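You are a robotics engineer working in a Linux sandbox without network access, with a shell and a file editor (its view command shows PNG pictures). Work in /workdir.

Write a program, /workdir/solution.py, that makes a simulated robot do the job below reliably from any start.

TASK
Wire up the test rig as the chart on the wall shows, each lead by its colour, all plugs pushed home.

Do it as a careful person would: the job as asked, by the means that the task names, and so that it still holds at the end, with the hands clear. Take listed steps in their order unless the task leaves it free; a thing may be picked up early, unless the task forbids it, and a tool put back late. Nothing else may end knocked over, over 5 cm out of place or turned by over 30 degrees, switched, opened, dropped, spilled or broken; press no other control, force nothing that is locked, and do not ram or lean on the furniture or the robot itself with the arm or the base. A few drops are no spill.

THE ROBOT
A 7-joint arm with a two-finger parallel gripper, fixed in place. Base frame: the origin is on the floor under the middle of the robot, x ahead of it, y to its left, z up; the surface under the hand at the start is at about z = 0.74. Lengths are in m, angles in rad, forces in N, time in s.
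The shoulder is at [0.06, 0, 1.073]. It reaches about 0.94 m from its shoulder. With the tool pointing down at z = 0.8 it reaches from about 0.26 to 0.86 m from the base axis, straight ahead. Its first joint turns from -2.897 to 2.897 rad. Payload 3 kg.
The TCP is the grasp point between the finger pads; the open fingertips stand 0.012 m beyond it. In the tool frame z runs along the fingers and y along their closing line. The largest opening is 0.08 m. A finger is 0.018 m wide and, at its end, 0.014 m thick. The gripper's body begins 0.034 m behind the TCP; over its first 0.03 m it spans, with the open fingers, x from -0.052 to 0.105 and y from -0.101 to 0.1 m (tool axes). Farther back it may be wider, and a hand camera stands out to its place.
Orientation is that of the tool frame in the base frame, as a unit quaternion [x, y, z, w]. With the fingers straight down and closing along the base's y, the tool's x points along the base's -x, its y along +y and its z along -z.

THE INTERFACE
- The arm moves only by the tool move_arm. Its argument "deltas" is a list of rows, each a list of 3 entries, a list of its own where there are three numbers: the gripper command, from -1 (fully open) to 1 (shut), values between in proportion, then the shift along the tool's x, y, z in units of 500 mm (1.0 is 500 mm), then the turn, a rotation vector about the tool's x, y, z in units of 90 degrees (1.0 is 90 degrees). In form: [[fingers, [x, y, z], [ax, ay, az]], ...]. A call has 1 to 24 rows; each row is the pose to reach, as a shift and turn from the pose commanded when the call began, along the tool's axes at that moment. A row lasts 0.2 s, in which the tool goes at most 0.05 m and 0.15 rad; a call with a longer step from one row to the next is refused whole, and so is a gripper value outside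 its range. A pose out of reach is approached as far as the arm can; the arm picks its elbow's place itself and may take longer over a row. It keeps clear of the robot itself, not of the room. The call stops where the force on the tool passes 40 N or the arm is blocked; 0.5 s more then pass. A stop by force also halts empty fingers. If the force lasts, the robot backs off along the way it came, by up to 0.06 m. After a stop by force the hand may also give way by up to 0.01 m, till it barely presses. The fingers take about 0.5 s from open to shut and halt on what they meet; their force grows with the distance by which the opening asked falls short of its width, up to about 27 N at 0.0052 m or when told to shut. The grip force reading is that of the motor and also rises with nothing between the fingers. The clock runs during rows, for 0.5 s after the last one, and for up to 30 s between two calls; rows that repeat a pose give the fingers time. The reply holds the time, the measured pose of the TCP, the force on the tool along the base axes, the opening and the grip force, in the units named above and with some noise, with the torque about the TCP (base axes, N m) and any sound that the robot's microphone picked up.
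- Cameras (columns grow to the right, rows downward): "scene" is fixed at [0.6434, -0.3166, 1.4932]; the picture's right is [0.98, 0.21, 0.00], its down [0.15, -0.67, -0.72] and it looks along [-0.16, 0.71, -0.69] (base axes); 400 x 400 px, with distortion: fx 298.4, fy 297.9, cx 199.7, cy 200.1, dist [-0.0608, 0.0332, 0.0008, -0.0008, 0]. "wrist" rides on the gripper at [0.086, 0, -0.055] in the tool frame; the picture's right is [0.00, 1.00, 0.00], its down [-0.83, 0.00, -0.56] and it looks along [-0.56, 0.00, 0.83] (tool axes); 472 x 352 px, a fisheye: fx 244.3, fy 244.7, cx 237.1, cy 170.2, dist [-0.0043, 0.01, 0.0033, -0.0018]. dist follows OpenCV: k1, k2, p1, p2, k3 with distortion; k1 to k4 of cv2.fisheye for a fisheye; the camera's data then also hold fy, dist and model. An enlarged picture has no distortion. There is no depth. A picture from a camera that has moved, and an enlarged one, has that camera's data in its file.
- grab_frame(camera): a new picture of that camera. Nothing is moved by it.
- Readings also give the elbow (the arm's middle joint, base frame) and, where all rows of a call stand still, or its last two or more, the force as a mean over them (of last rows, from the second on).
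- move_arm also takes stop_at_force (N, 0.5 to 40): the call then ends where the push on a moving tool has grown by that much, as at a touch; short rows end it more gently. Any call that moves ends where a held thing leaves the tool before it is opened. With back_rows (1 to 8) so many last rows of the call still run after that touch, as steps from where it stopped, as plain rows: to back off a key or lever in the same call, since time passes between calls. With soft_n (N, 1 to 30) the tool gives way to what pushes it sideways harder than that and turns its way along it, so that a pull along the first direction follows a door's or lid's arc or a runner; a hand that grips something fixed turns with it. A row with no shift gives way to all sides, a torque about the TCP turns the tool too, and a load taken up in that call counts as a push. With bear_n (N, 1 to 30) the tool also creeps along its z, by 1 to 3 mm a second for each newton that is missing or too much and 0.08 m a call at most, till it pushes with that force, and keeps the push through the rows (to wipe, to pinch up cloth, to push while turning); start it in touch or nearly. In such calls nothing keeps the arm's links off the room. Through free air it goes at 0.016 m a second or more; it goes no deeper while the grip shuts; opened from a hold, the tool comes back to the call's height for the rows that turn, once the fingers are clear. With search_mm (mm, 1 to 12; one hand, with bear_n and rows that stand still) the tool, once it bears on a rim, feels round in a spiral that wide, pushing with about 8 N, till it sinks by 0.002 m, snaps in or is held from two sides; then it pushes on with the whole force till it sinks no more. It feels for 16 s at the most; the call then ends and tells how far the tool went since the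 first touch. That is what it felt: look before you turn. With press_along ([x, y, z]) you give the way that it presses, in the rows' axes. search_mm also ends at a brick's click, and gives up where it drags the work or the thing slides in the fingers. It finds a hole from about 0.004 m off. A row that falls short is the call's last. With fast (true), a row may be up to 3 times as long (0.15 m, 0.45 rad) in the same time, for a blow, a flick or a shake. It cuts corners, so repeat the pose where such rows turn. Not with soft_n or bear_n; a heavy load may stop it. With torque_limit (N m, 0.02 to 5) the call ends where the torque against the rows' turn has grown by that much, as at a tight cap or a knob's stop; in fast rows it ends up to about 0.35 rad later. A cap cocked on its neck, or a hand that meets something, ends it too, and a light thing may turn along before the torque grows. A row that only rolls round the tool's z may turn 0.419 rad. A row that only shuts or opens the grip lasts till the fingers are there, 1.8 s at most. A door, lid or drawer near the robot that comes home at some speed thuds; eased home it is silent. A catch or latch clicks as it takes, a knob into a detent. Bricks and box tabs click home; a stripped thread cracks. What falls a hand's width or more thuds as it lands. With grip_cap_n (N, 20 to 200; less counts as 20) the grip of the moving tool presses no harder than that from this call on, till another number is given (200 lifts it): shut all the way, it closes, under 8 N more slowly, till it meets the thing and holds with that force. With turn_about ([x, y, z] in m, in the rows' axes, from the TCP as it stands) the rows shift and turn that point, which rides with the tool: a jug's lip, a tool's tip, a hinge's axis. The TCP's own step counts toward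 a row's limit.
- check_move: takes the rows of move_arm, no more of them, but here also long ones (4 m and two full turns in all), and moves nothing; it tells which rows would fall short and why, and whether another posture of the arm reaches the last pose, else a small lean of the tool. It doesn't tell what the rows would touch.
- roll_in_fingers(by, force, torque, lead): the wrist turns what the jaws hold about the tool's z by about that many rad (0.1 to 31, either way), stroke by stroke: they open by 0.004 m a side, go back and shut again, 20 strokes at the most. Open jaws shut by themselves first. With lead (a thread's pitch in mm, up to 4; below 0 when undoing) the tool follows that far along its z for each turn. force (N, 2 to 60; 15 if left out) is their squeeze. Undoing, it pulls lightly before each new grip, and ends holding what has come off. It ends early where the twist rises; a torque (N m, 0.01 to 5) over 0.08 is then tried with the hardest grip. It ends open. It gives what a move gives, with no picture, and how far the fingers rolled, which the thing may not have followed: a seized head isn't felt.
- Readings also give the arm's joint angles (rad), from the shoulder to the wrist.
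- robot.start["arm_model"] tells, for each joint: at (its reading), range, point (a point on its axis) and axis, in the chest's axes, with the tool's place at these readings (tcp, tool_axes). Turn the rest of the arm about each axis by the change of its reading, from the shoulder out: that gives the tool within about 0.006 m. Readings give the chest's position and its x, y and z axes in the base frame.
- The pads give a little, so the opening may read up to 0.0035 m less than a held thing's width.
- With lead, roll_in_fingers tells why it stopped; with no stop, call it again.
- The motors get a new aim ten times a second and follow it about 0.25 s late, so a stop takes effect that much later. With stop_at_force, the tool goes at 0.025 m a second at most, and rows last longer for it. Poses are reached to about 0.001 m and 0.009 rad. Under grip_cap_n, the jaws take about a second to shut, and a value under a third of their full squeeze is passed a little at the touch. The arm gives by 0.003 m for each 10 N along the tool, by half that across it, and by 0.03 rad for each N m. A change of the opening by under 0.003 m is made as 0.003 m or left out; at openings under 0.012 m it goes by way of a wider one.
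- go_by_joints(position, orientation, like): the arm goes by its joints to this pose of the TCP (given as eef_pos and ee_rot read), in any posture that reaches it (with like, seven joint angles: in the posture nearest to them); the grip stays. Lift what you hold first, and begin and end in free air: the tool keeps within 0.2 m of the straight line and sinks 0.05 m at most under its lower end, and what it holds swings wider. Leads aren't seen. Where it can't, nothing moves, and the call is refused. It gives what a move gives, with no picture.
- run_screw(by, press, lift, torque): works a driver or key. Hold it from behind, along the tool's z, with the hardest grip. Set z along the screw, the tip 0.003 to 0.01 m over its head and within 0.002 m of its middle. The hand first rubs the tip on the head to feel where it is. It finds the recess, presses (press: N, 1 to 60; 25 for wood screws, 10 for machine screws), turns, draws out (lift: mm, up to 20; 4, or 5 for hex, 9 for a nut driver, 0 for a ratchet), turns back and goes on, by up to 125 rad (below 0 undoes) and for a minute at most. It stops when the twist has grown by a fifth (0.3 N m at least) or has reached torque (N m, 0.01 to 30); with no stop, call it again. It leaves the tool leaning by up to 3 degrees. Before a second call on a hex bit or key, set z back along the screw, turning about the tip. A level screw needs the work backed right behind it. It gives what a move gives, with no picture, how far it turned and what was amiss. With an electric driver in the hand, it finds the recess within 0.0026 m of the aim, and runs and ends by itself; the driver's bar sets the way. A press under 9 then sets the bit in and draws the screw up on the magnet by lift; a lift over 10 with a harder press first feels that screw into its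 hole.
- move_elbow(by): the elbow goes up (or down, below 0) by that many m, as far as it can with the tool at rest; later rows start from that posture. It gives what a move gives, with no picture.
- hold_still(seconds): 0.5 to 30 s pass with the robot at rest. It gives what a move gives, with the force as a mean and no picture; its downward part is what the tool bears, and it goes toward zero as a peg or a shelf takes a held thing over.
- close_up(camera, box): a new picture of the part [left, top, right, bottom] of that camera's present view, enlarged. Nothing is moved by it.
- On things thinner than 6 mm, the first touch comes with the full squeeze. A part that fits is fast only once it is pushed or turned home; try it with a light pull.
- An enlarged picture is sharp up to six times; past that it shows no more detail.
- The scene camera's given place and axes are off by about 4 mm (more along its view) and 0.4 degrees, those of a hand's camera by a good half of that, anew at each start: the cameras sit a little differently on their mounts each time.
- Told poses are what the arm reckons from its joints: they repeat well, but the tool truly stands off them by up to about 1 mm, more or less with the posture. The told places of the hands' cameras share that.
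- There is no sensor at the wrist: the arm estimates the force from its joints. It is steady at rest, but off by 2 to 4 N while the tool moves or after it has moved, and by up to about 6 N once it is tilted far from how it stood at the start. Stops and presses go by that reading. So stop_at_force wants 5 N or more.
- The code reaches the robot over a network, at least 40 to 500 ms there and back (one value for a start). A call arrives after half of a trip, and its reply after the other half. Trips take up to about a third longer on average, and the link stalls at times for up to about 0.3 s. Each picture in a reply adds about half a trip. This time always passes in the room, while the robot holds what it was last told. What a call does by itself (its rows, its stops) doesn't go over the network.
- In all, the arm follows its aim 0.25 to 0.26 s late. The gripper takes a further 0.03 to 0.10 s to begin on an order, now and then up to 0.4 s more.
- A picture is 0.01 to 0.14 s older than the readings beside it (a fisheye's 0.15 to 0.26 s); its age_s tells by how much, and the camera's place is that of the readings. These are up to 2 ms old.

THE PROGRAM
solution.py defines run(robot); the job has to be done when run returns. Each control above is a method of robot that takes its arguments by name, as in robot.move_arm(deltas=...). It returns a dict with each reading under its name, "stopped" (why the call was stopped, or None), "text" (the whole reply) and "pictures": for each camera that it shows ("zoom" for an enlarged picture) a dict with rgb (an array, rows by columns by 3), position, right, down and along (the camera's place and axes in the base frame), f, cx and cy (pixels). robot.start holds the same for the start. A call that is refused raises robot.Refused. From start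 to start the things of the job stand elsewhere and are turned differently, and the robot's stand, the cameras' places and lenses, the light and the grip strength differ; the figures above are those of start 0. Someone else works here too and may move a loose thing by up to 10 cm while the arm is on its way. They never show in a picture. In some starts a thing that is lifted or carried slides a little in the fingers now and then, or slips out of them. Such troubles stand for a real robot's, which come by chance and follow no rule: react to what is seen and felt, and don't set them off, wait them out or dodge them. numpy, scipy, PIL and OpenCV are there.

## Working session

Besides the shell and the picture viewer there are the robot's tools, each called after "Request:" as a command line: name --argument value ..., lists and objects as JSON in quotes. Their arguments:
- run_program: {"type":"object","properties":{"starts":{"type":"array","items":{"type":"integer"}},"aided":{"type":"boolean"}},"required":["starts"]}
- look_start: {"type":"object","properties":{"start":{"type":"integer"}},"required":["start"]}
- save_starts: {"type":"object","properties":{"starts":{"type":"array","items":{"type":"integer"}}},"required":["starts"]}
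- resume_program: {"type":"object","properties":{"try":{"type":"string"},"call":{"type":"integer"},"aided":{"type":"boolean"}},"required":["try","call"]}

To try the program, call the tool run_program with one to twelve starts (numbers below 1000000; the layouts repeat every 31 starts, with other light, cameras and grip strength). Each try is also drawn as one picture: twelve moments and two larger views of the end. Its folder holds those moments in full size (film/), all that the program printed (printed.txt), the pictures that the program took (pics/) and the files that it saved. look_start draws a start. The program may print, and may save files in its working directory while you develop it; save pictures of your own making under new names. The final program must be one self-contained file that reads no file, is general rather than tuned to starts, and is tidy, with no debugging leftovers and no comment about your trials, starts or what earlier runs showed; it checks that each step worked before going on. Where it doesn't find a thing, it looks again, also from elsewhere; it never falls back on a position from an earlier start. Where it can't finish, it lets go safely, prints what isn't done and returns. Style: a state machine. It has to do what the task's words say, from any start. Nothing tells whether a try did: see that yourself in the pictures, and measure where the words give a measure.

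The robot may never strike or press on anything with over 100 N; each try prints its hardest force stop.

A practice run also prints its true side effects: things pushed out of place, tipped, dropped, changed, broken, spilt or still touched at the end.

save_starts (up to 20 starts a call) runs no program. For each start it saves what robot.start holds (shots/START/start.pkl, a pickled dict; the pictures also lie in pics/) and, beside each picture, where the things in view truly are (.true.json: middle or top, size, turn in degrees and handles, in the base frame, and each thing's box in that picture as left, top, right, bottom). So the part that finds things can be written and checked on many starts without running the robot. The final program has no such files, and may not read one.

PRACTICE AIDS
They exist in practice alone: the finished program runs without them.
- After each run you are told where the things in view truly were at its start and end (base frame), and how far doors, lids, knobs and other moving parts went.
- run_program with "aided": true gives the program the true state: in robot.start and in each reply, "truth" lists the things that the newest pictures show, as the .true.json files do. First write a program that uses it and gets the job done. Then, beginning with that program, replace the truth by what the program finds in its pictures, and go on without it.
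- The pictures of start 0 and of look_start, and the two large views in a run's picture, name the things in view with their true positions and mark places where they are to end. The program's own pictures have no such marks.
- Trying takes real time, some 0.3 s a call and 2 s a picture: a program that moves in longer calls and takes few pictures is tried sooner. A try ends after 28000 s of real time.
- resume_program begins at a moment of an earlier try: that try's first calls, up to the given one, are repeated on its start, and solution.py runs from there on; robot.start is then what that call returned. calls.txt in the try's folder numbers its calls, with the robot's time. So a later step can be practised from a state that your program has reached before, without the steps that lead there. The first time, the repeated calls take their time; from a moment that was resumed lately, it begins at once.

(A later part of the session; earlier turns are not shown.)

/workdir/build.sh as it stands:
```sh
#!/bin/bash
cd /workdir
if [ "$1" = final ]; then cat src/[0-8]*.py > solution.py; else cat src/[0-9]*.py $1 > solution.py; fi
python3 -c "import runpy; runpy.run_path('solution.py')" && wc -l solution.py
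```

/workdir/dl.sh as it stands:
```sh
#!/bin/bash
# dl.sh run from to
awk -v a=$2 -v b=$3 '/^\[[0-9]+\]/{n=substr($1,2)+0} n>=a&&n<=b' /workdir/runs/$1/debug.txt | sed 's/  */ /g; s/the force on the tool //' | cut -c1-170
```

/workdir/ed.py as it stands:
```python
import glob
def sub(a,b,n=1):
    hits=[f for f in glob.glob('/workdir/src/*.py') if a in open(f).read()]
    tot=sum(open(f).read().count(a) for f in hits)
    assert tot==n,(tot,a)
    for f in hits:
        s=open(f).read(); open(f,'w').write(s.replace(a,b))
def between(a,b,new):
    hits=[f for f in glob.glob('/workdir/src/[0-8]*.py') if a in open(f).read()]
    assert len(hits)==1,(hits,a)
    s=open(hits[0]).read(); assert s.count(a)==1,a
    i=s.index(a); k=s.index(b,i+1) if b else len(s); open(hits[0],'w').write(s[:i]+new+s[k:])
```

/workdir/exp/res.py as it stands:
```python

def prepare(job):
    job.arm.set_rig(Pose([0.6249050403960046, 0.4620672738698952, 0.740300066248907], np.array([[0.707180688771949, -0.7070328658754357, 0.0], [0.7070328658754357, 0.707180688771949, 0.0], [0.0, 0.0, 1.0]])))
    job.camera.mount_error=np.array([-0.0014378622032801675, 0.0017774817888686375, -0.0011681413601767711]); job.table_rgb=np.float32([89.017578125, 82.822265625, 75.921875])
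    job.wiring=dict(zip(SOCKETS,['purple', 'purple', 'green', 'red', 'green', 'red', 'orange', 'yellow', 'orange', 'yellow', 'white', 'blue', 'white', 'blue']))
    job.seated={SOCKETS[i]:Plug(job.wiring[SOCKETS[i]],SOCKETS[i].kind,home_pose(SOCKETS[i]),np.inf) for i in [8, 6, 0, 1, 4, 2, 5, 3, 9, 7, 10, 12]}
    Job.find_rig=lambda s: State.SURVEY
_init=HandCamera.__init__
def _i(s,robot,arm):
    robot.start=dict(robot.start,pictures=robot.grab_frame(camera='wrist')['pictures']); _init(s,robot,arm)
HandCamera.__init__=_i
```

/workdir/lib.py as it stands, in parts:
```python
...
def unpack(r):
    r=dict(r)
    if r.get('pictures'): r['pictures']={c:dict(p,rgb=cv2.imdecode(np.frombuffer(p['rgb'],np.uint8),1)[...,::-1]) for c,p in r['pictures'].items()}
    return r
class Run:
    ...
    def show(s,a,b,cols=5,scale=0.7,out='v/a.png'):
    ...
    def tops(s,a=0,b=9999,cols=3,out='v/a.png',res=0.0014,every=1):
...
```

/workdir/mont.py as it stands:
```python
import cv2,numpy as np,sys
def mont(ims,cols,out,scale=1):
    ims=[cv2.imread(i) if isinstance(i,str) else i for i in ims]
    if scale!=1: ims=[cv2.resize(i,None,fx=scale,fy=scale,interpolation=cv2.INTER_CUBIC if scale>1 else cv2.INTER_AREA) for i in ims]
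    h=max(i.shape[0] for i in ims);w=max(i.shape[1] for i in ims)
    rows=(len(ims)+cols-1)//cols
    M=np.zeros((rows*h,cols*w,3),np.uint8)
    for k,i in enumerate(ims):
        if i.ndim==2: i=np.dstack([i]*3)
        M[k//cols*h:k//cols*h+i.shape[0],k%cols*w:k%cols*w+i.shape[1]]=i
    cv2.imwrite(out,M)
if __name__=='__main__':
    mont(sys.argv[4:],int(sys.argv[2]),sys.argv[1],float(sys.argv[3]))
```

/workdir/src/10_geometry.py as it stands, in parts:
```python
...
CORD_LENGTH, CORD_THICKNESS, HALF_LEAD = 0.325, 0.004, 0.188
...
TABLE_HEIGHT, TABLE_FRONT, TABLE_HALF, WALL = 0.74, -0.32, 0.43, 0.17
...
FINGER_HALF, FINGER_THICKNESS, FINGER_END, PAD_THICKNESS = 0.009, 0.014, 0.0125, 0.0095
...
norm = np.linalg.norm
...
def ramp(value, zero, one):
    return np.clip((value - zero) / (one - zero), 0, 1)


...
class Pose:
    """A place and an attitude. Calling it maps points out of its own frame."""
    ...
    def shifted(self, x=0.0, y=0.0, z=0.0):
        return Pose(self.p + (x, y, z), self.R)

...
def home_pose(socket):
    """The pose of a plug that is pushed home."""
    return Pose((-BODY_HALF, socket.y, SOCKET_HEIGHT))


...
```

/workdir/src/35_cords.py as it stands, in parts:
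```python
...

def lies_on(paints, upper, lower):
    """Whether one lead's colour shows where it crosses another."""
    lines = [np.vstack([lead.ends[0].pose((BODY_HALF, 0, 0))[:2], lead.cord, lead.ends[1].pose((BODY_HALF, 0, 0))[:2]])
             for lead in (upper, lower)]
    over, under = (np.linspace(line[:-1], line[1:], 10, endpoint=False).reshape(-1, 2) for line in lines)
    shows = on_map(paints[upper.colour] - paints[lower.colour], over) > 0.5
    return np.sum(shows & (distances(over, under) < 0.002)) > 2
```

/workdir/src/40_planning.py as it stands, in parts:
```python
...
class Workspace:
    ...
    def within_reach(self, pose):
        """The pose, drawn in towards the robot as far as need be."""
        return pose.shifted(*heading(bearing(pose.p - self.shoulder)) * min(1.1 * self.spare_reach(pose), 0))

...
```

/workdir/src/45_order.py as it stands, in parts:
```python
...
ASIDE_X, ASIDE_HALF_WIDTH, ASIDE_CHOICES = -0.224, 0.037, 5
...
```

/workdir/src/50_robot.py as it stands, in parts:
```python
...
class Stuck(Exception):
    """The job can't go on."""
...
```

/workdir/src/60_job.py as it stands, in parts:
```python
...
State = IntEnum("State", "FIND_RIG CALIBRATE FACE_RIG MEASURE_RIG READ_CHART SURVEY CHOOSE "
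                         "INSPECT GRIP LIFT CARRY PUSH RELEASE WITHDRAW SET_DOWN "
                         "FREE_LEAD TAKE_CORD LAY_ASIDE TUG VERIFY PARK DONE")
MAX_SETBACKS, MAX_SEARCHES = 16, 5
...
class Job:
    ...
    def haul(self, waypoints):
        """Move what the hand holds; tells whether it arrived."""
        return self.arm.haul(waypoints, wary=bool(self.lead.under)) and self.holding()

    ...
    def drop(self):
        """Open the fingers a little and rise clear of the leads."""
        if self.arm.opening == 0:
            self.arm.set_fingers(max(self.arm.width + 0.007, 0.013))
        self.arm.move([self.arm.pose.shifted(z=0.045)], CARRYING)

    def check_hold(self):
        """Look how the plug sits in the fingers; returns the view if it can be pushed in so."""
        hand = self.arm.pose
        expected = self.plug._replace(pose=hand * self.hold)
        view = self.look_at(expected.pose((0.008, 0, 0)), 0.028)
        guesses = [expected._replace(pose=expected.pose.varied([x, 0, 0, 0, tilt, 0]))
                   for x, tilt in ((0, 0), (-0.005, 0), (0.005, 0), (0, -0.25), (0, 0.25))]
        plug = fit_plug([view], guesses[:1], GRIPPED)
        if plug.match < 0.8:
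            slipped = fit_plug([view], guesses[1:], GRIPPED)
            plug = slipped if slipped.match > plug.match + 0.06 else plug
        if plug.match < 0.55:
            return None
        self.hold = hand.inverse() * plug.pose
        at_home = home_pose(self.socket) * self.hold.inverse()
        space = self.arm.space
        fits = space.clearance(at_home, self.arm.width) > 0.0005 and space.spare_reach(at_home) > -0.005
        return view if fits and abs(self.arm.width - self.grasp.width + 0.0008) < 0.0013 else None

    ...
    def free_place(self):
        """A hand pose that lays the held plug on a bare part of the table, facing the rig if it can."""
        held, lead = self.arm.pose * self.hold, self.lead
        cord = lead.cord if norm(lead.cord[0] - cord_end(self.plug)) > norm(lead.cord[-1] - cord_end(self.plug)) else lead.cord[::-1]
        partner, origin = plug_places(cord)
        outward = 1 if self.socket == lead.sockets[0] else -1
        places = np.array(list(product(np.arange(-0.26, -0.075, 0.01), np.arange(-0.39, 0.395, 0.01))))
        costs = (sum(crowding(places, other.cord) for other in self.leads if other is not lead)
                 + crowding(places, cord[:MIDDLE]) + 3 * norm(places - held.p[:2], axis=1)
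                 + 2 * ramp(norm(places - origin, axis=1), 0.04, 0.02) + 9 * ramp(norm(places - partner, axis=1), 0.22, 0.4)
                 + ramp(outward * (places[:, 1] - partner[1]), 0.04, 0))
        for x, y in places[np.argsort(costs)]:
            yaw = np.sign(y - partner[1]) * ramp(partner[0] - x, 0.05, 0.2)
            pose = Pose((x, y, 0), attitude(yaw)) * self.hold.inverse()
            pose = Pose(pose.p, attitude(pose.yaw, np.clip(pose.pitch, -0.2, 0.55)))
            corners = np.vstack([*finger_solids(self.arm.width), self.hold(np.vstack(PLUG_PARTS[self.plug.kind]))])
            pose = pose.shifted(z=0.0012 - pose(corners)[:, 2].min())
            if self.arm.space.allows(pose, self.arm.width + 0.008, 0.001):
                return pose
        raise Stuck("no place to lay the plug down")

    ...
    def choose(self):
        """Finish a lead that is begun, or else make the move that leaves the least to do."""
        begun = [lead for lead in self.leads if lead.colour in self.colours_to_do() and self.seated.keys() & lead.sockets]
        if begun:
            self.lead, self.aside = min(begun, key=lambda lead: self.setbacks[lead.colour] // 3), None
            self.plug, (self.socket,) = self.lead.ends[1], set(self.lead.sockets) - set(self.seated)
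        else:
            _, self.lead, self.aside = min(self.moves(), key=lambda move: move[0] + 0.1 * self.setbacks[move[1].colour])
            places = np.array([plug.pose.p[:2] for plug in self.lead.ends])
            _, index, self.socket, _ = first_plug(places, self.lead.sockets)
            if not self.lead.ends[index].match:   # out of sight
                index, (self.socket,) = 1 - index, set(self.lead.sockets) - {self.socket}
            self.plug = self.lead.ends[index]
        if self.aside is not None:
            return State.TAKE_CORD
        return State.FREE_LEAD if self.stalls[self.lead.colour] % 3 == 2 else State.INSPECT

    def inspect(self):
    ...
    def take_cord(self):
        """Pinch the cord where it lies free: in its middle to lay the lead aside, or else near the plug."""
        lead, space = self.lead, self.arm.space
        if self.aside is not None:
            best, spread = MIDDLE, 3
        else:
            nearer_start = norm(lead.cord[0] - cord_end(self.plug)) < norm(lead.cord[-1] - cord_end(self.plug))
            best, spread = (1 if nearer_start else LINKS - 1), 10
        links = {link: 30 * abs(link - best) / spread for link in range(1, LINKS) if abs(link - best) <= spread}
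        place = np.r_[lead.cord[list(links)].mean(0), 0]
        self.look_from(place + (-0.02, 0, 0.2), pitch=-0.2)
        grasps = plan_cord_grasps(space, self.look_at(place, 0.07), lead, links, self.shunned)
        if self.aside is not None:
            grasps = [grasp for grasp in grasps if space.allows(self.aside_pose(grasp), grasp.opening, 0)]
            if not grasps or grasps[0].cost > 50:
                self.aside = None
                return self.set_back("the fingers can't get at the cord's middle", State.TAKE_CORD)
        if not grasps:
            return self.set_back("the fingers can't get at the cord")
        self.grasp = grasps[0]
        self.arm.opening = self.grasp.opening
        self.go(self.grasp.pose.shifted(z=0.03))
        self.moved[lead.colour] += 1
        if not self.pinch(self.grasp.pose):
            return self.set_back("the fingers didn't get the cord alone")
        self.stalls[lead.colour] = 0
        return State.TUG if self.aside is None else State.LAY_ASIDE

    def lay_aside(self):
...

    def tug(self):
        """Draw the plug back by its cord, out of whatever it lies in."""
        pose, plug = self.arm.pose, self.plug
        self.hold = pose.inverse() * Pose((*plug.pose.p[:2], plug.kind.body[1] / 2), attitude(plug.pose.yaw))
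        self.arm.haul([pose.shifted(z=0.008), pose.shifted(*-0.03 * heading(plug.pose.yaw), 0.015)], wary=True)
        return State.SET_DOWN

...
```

```bash
cd /workdir && rm -f v/a.png; ./dl.sh 023_start2 0 62;  ./dl.sh 023_start2 200 275; python3 - <<'E'
from lib import *
r=Run('023_start2'); r.start['pictures']=unpack(r.log[0][2])['pictures']; r.tops(0,300,4,res=0.0022); r.show(5,14,5,0.6,out='v/b.png')
E
```

```text
[1] t=1546 survey
[5] t=1549 choose
 -> blue [-235.8 -319.3 5. ] [27.3 -0. -0. ] m=0.74 socket 13 aside None under set() [('blue', 0.0)]
[5] t=1549 inspect
!! blue lead: the fingers can't get at the plug
[11] t=1558 free_lead
[11] t=1558 take_cord
 cord grasp [-267.8 -326.8 13.1] [24.5 0. 0. ] cost 1 w 0.0027
[19] t=1569 tug
[21] t=1572 set_down
[27] t=1585 survey
[31] t=1588 choose
 -> blue [-281.9 -270.5 6.5] [ 3.8 0. 90. ] m=0.72 socket 13 aside None under set() [('blue', 0.0)]
[31] t=1588 inspect
!! blue lead: the fingers can't get at the plug
[37] t=1596 free_lead
[37] t=1596 take_cord
 cord grasp [-313.7 -270.3 13.1] [-7.6 0. 0. ] cost 2 w 0.0028
[44] t=1606 tug
[46] t=1609 set_down
[52] t=1624 survey
[56] t=1626 choose
 -> blue [-276.8 -180.4 7.3] [-2.6 15.3 90. ] m=0.72 socket 13 aside None under set() [('blue', 0.0)]
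[56] t=1626 inspect
!! blue lead: the fingers can't get at the plug
[62] t=1637 free_lead
[62] t=1637 take_cord
 cord grasp [-306.6 -173.2 13.1] [-19.8 0. 0. ] cost 1 w 0.0027
[202] t=1854 survey
[202] t=1854 verify
 fit 204 white [ -12.1 -316.3 23. ] [0.1 0. 0. ] m=0.83 d [-0.1 -1.3 -0. ] [0.1 0. 0. ]
 fit 206 white [ -11.9 -186.5 23. ] [ 0. -0. 0.] m=0.83 d [ 0.1 -1.5 -0. ] [ 0. -0. 0.]
 fit 208 yellow [ -13.5 -145.4 23. ] [-0.2 -0. 0. ] m=0.68 d [-1.5 -0.4 -0. ] [-0.2 -0. 0. ]
 fit 210 yellow [ -13.1 -144.5 23. ] [-0.2 0. 0. ] m=0.59 d [-1.1 0.5 -0. ] [-0.2 0. 0. ]
 fit 212 yellow [ -13.5 -145.3 23. ] [-0.1 -0. 0. ] m=0.62 d [-1.5 -0.3 -0. ] [-0.1 -0. 0. ]
!! yellow lead: a plug isn't home
[212] t=1863 inspect
 plug yellow [ -12.3 -145.9 21.5] [-3.4 1.3 -0.7] m=0.71
 grasp [ -15.6 -145.7 28.8] [-3.4 6. 0. ] hold [ 2.5 0. -7.7] [ 0. -4.7 0. ] gap 4.0 cost 7
[218] t=1870 grip
 fit 220 yellow [ -12.1 -145.2 21.4] [-3.8 1.2 -0.7] m=0.74 d [ 0.2 0.7 -0.1] [-0.4 -0.2 0. ]
 hold [ 2.4 0. -8. ] [ 0. -4.7 0. ] w 0.0174
 hole home [ -15.2 -145.2 29.2] [-3.3 5.9 -0. ]
[225] t=1879 push
 mv 226 [ -15.4 -145.2 29.4] [-3.2 5.3 0.1] F [-22.4 2.9 6.5] w 0.0172 []
 mv 227 [ -15.5 -145.2 29.5] [-3.1 5.1 0.1] F [-27.1 3.9 7.8] w 0.0172 []
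 mv 228 [ -15.5 -145.2 29.5] [-3. 5. -0.1] F [-31.6 4. 8.8] w 0.0172 []
 mv 229 [ -15.4 -145.2 29.5] [-3. 4.9 -0.1] F [-36.6 5.2 10. ] w 0.0174 []
 mv 230 [ -15.6 -145.1 29.2] [-3.2 5.8 -0.2] F [-5.4 -0.5 1.9] w 0.0174 []
[230] t=1885 release
 fit 233 yellow [ -13.9 -145. 23. ] [-0.1 -0. 0. ] m=0.68 d [-1.9 0. -0. ] [-0.1 -0. 0. ]
 fit 235 yellow [ -13.1 -145.3 23. ] [-0.1 -0. 0. ] m=0.72 d [-1.1 -0.3 -0. ] [-0.1 -0. 0. ]
[235] t=1890 survey
[235] t=1890 verify
 fit 237 white [ -10.9 -316.1 23. ] [0. 0. 0.] m=0.84 d [ 1.1 -1.1 0. ] [0. 0. 0.]
 fit 239 white [ -12.7 -186.4 23. ] [ 0. -0. 0.] m=0.83 d [-0.7 -1.4 -0. ] [ 0. -0. 0.]
 fit 241 white [ -12.1 -186.3 23. ] [ 0. -0. -0.] m=0.73 d [-0.1 -1.3 0. ] [ 0. -0. -0.]
 fit 243 yellow [ -13.3 -145.4 23. ] [-0.1 -0. 0. ] m=0.71 d [-1.3 -0.4 -0. ] [-0.1 -0. 0. ]
 fit 245 yellow [ -13.4 -144.8 23. ] [-0.2 0. 0. ] m=0.62 d [-1.4 0.2 -0. ] [-0.2 0. 0. ]
 fit 247 yellow [ -13.3 -145.9 23. ] [ 0. -0. 0.] m=0.63 d [-1.3 -0.9 -0. ] [ 0. -0. 0.]
!! yellow lead: a plug isn't home
[247] t=1900 inspect
 plug yellow [ -12.3 -146.3 21.5] [-2.6 1.4 -1.4] m=0.71
 grasp [ -15.6 -146.1 28.9] [-2.6 6. 0. ] hold [ 2.5 0. -7.7] [ 0. -4.6 0. ] gap 4.0 cost 7
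[253] t=1907 grip
 fit 255 yellow [ -12.2 -145.2 21.4] [-3. 1.3 -1.4] m=0.71 d [ 0. 1. -0.] [-0.3 -0.1 0. ]
 hold [ 2.9 0. -6.8] [ 0. -4.6 0. ] w 0.0174
 hole home [ -15.5 -144.8 28. ] [-2.6 6. -0.1]
[260] t=1917 push
 mv 261 [ -15.7 -144.9 28.1] [-2.5 5.4 -0. ] F [-22.1 1.9 6.2] w 0.0174 []
 mv 262 [ -15.6 -145. 28.2] [-2.4 5.3 0. ] F [-26.4 2.8 7.5] w 0.0174 []
 mv 263 [ -15.4 -145.2 28.2] [-2.1 5. 0.1] F [-34. 2.8 9.4] w 0.0174 []
 mv 264 [ -15.6 -145. 28. ] [-2.3 5.8 -0. ] F [-1.1 -3.2 0.3] w 0.0174 []
[264] t=1922 release
 fit 267 yellow [ -13.8 -145. 23. ] [-0.1 -0. 0. ] m=0.66 d [-1.8 0. -0. ] [-0.1 -0. 0. ]
[267] t=1925 survey
[267] t=1925 verify
 fit 269 white [ -12.4 -316.4 23. ] [0.1 0. 0. ] m=0.84 d [-0.4 -1.4 -0. ] [0.1 0. 0. ]
 fit 271 white [ -12.2 -186.6 23. ] [0. 0. 0.] m=0.83 d [-0.2 -1.6 0. ] [0. 0. 0.]
 fit 273 yellow [ -14. -146.1 23. ] [-0.1 -0. 0. ] m=0.69 d [-2. -1.1 -0. ] [-0.1 -0. 0. ]
 fit 275 yellow [ -13. -145.3 23. ] [-0.1 0. 0. ] m=0.63 d [-1. -0.3 -0. ] [-0.1 0. 0. ]
 fit 277 orange [ -11.8 -106.5 23. ] [0. 0. 0.] m=0.77 d [ 0.2 -1.5 0. ] [0. 0. 0.]
 fit 279 yellow [-11.6 -38.1 23. ] [ 0.1 0. -0. ] m=0.84 d [ 0.4 -1.1 0. ] [ 0.1 0. -0. ]
 fit 281 orange [-12.2 29.5 23. ] [0.1 0. 0. ] m=0.82 d [-0.2 -1.5 0. ] [0.1 0. 0. ]
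 fit 283 red [-11.7 69.7 23. ] [ 0. -0. 0.] m=0.83 d [ 0.3 -1.3 -0. ] [ 0. -0. 0.]
 fit 285 green [-11.3 109.6 23. ] [0.1 0. 0. ] m=0.77 d [ 0.7 -1.4 0. ] [0.1 0. 0. ]
 fit 287 red [-11.8 179.6 23. ] [0. 0. 0.] m=0.83 d [ 0.2 -1.4 -0. ] [0. 0. 0.]
 fit 289 green [-11.4 249.4 23. ] [ 0.1 -0. 0. ] m=0.92 d [ 0.6 -1.6 -0. ] [ 0.1 -0. 0. ]
 fit 291 purple [-11. 289.9 23. ] [0. 0. 0.] m=0.69 d [ 1. -1.1 0. ] [0. 0. 0.]
 fit 293 purple [-11.4 353.5 23. ] [ 0.1 -0. 0. ] m=0.91 d [ 0.6 -1.5 -0. ] [ 0.1 -0. 0. ]
```

View /workdir/v/a.png

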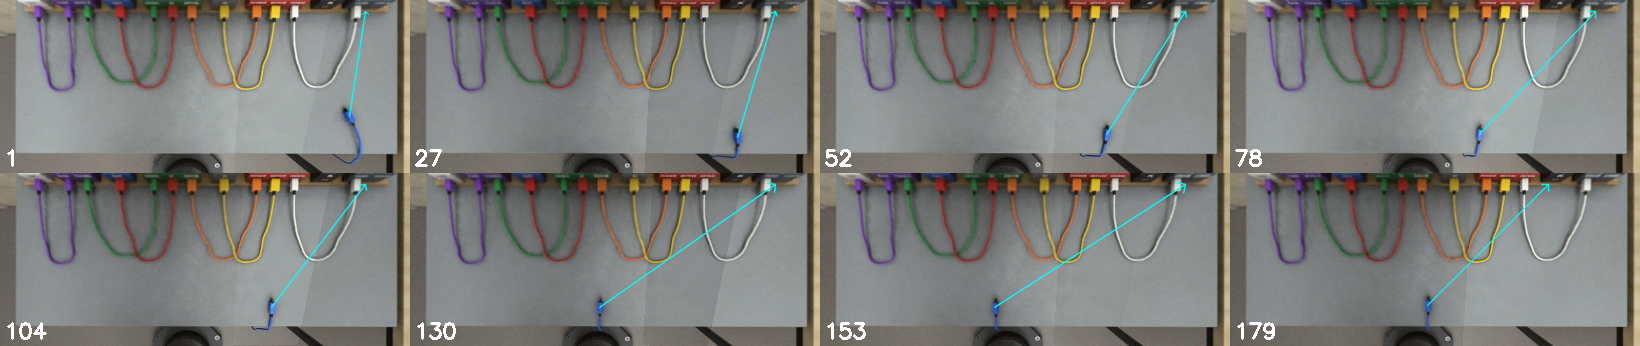

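```bash
cd /workdir && python3 - <<'E'
from ed import *
sub('''        home = home_pose(self.socket)
        return norm(self.plug.pose.p - home.p) < 0.004 and self.plug.pose.R[0, 0] > np.cos(0.08)
''','''        """Whether the plug has been pushed into its socket and still stands straight in it."""
        pose = self.plug.pose
        return self.pushes[self.socket] and norm(pose.p - home_pose(self.socket).p) < 0.004 and pose.R[0, 0] > np.cos(0.08)
''')
sub('''                 + ramp(outward * (places[:, 1] - partner[1]), 0.04, 0))
''','''                 + ramp(outward * (places[:, 1] - partner[1]), 0.04, 0))
        if not lead.ends[1].match:   # an end that is out of sight may hang over the table's edge
            costs -= 50 * places[:, 0]
''')
E
./build.sh exp/res.py
```

```text
1686 solution.py
```

Request:
resume_program --try "022_start2" --call 1109

```text
start 2: the program ran to its end; ended at 1924 s after 259 calls; force stops 0; side effects: none; picture: runs/024_start2/film.png
truly, at the start (base frame, m): green lead middle [0.213, 0.586, 0.742]; green plug middle [0.294, 0.657, 0.745], turned -63.0 degrees; green plug middle [0.318, 0.611, 0.745], turned -63.0 degrees; purple lead middle [0.328, 0.523, 0.742]; purple plug middle [0.395, 0.607, 0.745], turned -53.0 degrees; purple plug middle [0.426, 0.565, 0.745], turned -53.0 degrees; orange lead middle [0.414, 0.468, 0.742]; orange plug middle [0.505, 0.523, 0.745], turned -73.0 degrees; orange plug middle [0.521, 0.474, 0.745], turned -73.0 degrees; red lead middle [0.51, 0.347, 0.742]; red plug middle [0.556, 0.443, 0.745], turned -40.0 degrees; red plug middle [0.596, 0.41, 0.745], turned -40.0 degrees; yellow lead middle [0.437, 0.254, 0.743]; yellow plug middle [0.501, 0.341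, 0.746], turned -51.0 degrees; yellow plug middle [0.532, 0.299, 0.745], turned -50.0 degrees; blue lead middle [0.569, 0.258, 0.742]
truly, at the end (base frame, m): green lead middle [0.426, 0.513, 0.752]; green plug middle [0.444, 0.635, 0.763], turned -45.0 degrees; green plug middle [0.543, 0.536, 0.763], turned -45.0 degrees; purple lead middle [0.319, 0.614, 0.752]; purple plug middle [0.37, 0.708, 0.763], turned -45.0 degrees; purple plug middle [0.415, 0.663, 0.763], turned -46.0 degrees; orange lead middle [0.578, 0.359, 0.752]; orange plug middle [0.599, 0.478, 0.763], turned -41.0 degrees; orange plug middle [0.695, 0.382, 0.763], turned -46.0 degrees; red lead middle [0.461, 0.474, 0.752]; red plug middle [0.493, 0.585, 0.763], turned -45.0 degrees; red plug middle [0.571, 0.507, 0.763], turned -45.0 degrees; yellow lead middle [0.613, 0.322, 0.752]; yellow plug middle [0.647, 0.43, 0.763], turned -44.0 degrees; yellow plug middle [0.723, 0.354, 0.763], turned -45.0 degrees; blue lead middle [0.485, 0.11, 0.62]
[11] blue lead: the fingers can't get at the plug
[37] blue lead: the fingers can't get at the plug
[60] blue lead: the fingers can't get at the plug
[84] blue lead: the fingers can't get at the plug
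[110] blue lead: the fingers can't get at the plug
[134] blue lead: the fingers can't get at the plug
[158] blue lead: the fingers can't get at the plug
[181] blue lead: the fingers can't get at the plug
[207] yellow lead: a plug isn't home
[259] Not done: blue plug into socket 12 from the left; blue plug into socket 14 from the left.
t=1924 real=489 cpu=20 calls=259
```

```bash
cd /workdir && rm -f v/a.png; ./dl.sh 024_start2 0 162 | grep -v "fit \|hold \["; python3 - <<'E'
from lib import *
r=Run('024_start2'); r.start['pictures']=unpack(r.log[0][2])['pictures']; r.tops(0,300,4,res=0.0022)
E
```

```text
[1] t=1546 survey
[5] t=1549 choose
 -> blue [-236.2 -319.5 5. ] [26. -0. -0.] m=0.75 socket 13 aside None under set() [('blue', 0.0)]
[5] t=1549 inspect
!! blue lead: the fingers can't get at the plug
[11] t=1558 free_lead
[11] t=1558 take_cord
 cord grasp [-268.7 -327.2 13.1] [28.9 0. 0. ] cost 2 w 0.0029
[19] t=1569 tug
[21] t=1572 set_down
[27] t=1591 survey
[31] t=1594 choose
 -> blue [-158.3 -163.1 6.5] [16.9 0.1 90.1] m=0.74 socket 13 aside None under set() [('blue', 0.0)]
[31] t=1594 inspect
!! blue lead: the fingers can't get at the plug
[37] t=1602 free_lead
[37] t=1602 take_cord
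 cord grasp [-190.1 -169.3 13.1] [16.9 0. 0. ] cost 1 w 0.0027
[42] t=1610 tug
[44] t=1614 set_down
[50] t=1628 survey
[54] t=1631 choose
 -> blue [-152.6 -236.2 4.8] [-14.4 -12.9 0.1] m=0.72 socket 13 aside None under set() [('blue', 0.0)]
[54] t=1631 inspect
!! blue lead: the fingers can't get at the plug
[60] t=1639 free_lead
[60] t=1639 take_cord
 cord grasp [-183.5 -226.9 13.1] [1.4 0. 0. ] cost 1 w 0.0027
[65] t=1647 tug
 mv 67 [-197.7 -224.4 26.3] [ 1.1 0.3 -0.1] F [ 3.2 -0.1 0. ] w 0.0027 stopped in row 2: changed by as much as was aske []
 mv 68 [-200.6 -223.7 27.3] [ 1.3 0.3 -0.1] F [ 6.9 -1.6 0.1] w 0.0027 stopped in row 1: changed by as much as was aske []
[68] t=1651 set_down
 mv 72 [-109.6 -69.6 16.2] [ 8.9 -0.5 0.1] F [-1.6 -1.1 1.6] w 0.0027 stopped in row 14: changed by as much as was ask []
[74] t=1668 survey
[78] t=1670 choose
 -> blue [-148.6 -64.8 5. ] [22.6 -0. 0. ] m=0.63 socket 13 aside None under set() [('blue', 0.0)]
[78] t=1670 inspect
!! blue lead: the fingers can't get at the plug
[84] t=1678 free_lead
[84] t=1678 take_cord
 cord grasp [-199. -78.9 13.1] [16.9 0. 0. ] cost 7 w 0.0029
[92] t=1690 tug
[94] t=1693 set_down
 mv 98 [-131.6 -8.8 16.3] [-2.4 0. 0.1] F [ 0.3 -1.1 1.6] w 0.0029 stopped in row 13: changed by as much as was ask []
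[100] t=1707 survey
[104] t=1710 choose
 -> blue [-154.4 -39.4 6.5] [-2.1 0. 90.1] m=0.79 socket 11 aside None under set() [('blue', 0.0)]
[104] t=1710 inspect
!! blue lead: the fingers can't get at the plug
[110] t=1717 free_lead
[110] t=1717 take_cord
 cord grasp [-186.3 -35.5 13.1] [-5. 0. 0.] cost 0 w 0.0027
[115] t=1725 tug
 mv 117 [-200.7 -34.3 26.8] [-4.8 0.5 -0.4] F [ 4.7 1.3 -0.3] w 0.0027 stopped in row 2: changed by as much as was aske []
[118] t=1730 set_down
[124] t=1745 survey
[128] t=1748 choose
 -> blue [-192.3 -164. 8.6] [-12.7 -13.1 96. ] m=0.76 socket 13 aside None under set() [('blue', 0.0)]
[128] t=1748 inspect
!! blue lead: the fingers can't get at the plug
[134] t=1756 free_lead
[134] t=1756 take_cord
 cord grasp [-223.7 -151.6 13.1] [3.1 0. 0. ] cost 12 w 0.0025
[140] t=1765 tug
[142] t=1768 set_down
[148] t=1780 survey
[152] t=1783 choose
 -> blue [-199.2 -130.6 6.5] [24.6 0.1 90.1] m=0.78 socket 13 aside None under set() [('blue', 0.0)]
[152] t=1783 inspect
!! blue lead: the fingers can't get at the plug
[158] t=1791 free_lead
[158] t=1791 take_cord
 cord grasp [-231.3 -137.7 13.1] [24.6 0. 0. ] cost 1 w 0.0028
```

View /workdir/v/a.png

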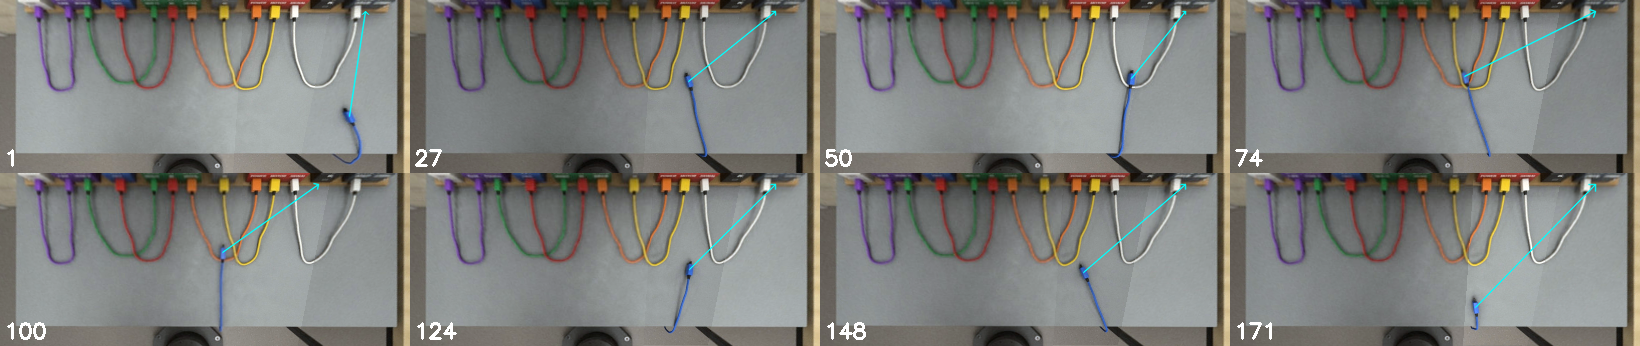

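```bash
cd /workdir && python3 - <<'E'
from ed import *
sub('''        if not lead.ends[1].match:   # an end that is out of sight may hang over the table's edge
            costs -= 50 * places[:, 0]
''','')
sub('"FREE_LEAD TAKE_CORD LAY_ASIDE TUG VERIFY','"FREE_LEAD TAKE_CORD LAY_ASIDE HAUL_UP TUG VERIFY')
sub('''        return State.TUG if self.aside is None else State.LAY_ASIDE
''','''        if self.aside is not None:
            return State.LAY_ASIDE
        return State.HAUL_UP if hangs_down(lead) and not self.seated.keys() & lead.sockets else State.TUG
''')
sub('''    def tug(self):
''','''    def haul_up(self):
        """Raise a lead that hangs over the table's edge till all of it is clear, and lay it along the table."""
        arm, length = self.arm, 2 * HALF_LEAD
        pose, inward = arm.pose, -np.copysign(1, arm.pose.p[1])
        foot = Pose((ASIDE_X, np.clip(pose.p[1], -0.28, 0.28), FINGER_END + 0.004), pose.R)
        way = [pose.shifted(z=length)] + [foot.shifted(y=0.6 * inward * length * (1 - np.cos(angle)), z=length * np.cos(angle))
                                          for angle in np.linspace(0, np.pi / 2, 5)]
        if arm.haul([arm.space.within_reach(pose) for pose in way], wary=True):
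            self.drop()
            return State.SURVEY
        raise Stuck("it is caught")

    def tug(self):
''')
sub('''def lies_on(''','''def hangs_down(lead):
    """Whether a lead's cord runs over the table's edge to a plug that is out of sight."""
    return not lead.ends[1].match and (lead.cord[:, 0].min() < TABLE_FRONT or np.abs(lead.cord[:, 1]).max() > TABLE_HALF)


def lies_on(''')
E
./build.sh exp/res.py
```

```text
1703 solution.py
```

Request:
resume_program --try "022_start2" --call 1109

```text
start 2: the program ran to its end; ended at 1780 s after 171 calls; force stops 0; side effects: none; picture: runs/025_start2/film.png
truly, at the start (base frame, m): green lead middle [0.213, 0.586, 0.742]; green plug middle [0.294, 0.657, 0.745], turned -63.0 degrees; green plug middle [0.318, 0.611, 0.745], turned -63.0 degrees; purple lead middle [0.328, 0.523, 0.742]; purple plug middle [0.395, 0.607, 0.745], turned -53.0 degrees; purple plug middle [0.426, 0.565, 0.745], turned -53.0 degrees; orange lead middle [0.414, 0.468, 0.742]; orange plug middle [0.505, 0.523, 0.745], turned -73.0 degrees; orange plug middle [0.521, 0.474, 0.745], turned -73.0 degrees; red lead middle [0.51, 0.347, 0.742]; red plug middle [0.556, 0.443, 0.745], turned -40.0 degrees; red plug middle [0.596, 0.41, 0.745], turned -40.0 degrees; yellow lead middle [0.437, 0.254, 0.743]; yellow plug middle [0.501, 0.341, 0.746], turned -51.0 degrees; yellow plug middle [0.532, 0.299, 0.745], turned -50.0 degrees; blue lead middle [0.569, 0.258, 0.742]
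truly, at the end (base frame, m): green lead middle [0.426, 0.513, 0.752]; green plug middle [0.444, 0.635, 0.763], turned -45.0 degrees; green plug middle [0.543, 0.536, 0.763], turned -45.0 degrees; purple lead middle [0.319, 0.614, 0.752]; purple plug middle [0.37, 0.708, 0.763], turned -45.0 degrees; purple plug middle [0.415, 0.663, 0.763], turned -46.0 degrees; orange lead middle [0.577, 0.36, 0.751]; orange plug middle [0.599, 0.478, 0.763], turned -45.0 degrees; orange plug middle [0.695, 0.382, 0.763], turned -45.0 degrees; red lead middle [0.461, 0.474, 0.752]; red plug middle [0.493, 0.585, 0.763], turned -45.0 degrees; red plug middle [0.571, 0.507, 0.763], turned -45.0 degrees; yellow lead middle [0.613, 0.322, 0.752]; yellow plug middle [0.647, 0.431, 0.763], turned -45.0 degrees; yellow plug middle [0.723, 0.354, 0.763], turned -45.0 degrees; blue lead middle [0.766, 0.171, 0.752]
[11] blue lead: the fingers can't get at the plug
[42] blue lead: the fingers didn't get the cord alone
[117] yellow lead: a plug isn't home
[171] All plugs are home.
t=1780 real=290 cpu=12 calls=171
```

```bash
cd /workdir && rm -f v/a.png; ./dl.sh 025_start2 0 162 | grep -v "fit \|hold \[" | head -70; python3 - <<'E'
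from lib import *
r=Run('025_start2'); r.start['pictures']=unpack(r.log[0][2])['pictures']; r.tops(0,300,4,res=0.0022)
E
```

```text
[1] t=1546 survey
[5] t=1549 choose
 -> blue [-235.7 -319.3 5. ] [27.1 0. -0. ] m=0.76 socket 13 aside None under set() [('blue', 0.0)]
[5] t=1549 inspect
!! blue lead: the fingers can't get at the plug
[11] t=1557 free_lead
[11] t=1557 take_cord
 cord grasp [-268. -326.7 13.1] [27.1 0. 0. ] cost 1 w 0.0029
[19] t=1569 haul_up
 mv 20 [-268.1 -327.1 277.5] [26.9 0.1 -0.2] F [-1.6 -0.5 -4.2] w 0.0029 stopped in row 14: changed by as much as was ask []
[28] t=1613 survey
[32] t=1616 choose
 -> blue [-236.5 -243.9 7.2] [-62.7 -9.7 4.6] m=0.73 socket 13 aside -0.2741652461971399 under set() []
[32] t=1616 take_cord
!! blue lead: the fingers didn't get the cord alone
 cord grasp [-345.4 -104.8 13.1] [-80.7 -0. 0. ] cost 1 w 0.013
[42] t=1634 survey
[46] t=1637 choose
 -> blue [-237.5 -244. 5. ] [-56.3 -0.2 0. ] m=0.68 socket 13 aside None under set() []
[46] t=1637 inspect
 plug blue [-237.8 -240.3 4.4] [-53.2 0. -5. ] m=0.93
[52] t=1647 grip
[59] t=1657 lift
[61] t=1658 carry
 hole home [ -19.6 -355. 34.6] [-0.1 17.8 -0. ]
[67] t=1667 push
 mv 68 [ -17.4 -356.1 34.1] [-0.1 17.4 0. ] F [-14.5 0.8 3.9] w 0.012 ['heard: snap']
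 mv 69 [ -17.4 -356.1 34.1] [-0.2 17.4 0. ] F [-16.5 1.2 4.6] w 0.012 []
 mv 70 [ -17.4 -356.1 34.1] [-0.3 17.3 0.1] F [-24.7 3.2 6.3] w 0.012 []
 mv 71 [ -17.5 -356.1 34. ] [-0.1 17.8 -0.1] F [-4.7 -2. 1.3] w 0.012 []
[71] t=1673 release
[74] t=1675 survey
[78] t=1678 choose
 -> blue [-184.8 -112.8 7.3] [74. -3.3 12.8] m=0.75 socket 11 aside None under set() []
[78] t=1678 inspect
 plug blue [-184.1 -110.3 4.2] [74.7 0.5 6.3] m=0.89
[84] t=1687 grip
[91] t=1697 lift
[93] t=1699 carry
 hole home [ -23.4 -250.9 32.3] [ 0.3 -2.5 0. ]
[98] t=1706 push
 mv 99 [ -22.7 -251.6 32. ] [-0.1 -3. 0.2] F [-22.1 3. 5.7] w 0.0122 ['heard: snap']
 mv 100 [ -22.8 -251.5 31.8] [-0.2 -2.4 0.2] F [-0.8 -0.4 0. ] w 0.0122 []
[100] t=1710 release
[103] t=1713 survey
[103] t=1713 verify
!! yellow lead: a plug isn't home
[117] t=1724 inspect
 plug yellow [ -12.3 -146.7 21.9] [-0.7 1.1 0. ] m=0.70
[123] t=1730 grip
[127] t=1736 lift
 mv 128 [ -27. -145.7 29.5] [-0.7 5.9 0.1] F [-0.1 -1.1 0.8] w 0.0172 ['heard: pop']
[130] t=1740 carry
 hole home [ -15.5 -145.8 31.1] [ 0.1 3.9 -0. ]
[136] t=1746 push
 mv 137 [ -14.5 -146. 30.6] [ 0.3 3.6 -0. ] F [-18. 1.6 4.6] w 0.0172 ['heard: snap']
 mv 138 [ -14.5 -146. 30.6] [ 0.2 3.3 -0. ] F [-22.9 3. 6.1] w 0.0172 []
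 mv 139 [ -14.5 -145.9 30.5] [ 0.2 3.9 -0.1] F [-3.5 -1.7 0.7] w 0.0172 []
[139] t=1751 release
[142] t=1754 survey
[142] t=1754 verify
```

View /workdir/v/a.png

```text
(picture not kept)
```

```bash
cd /workdir && rm -rf old/src_026 && cp -r src old/src_026 && ./build.sh && df -h . | tail -1
```

```text
1692 solution.py
/dev/vda        252G  4.4G   77G   6% /
```

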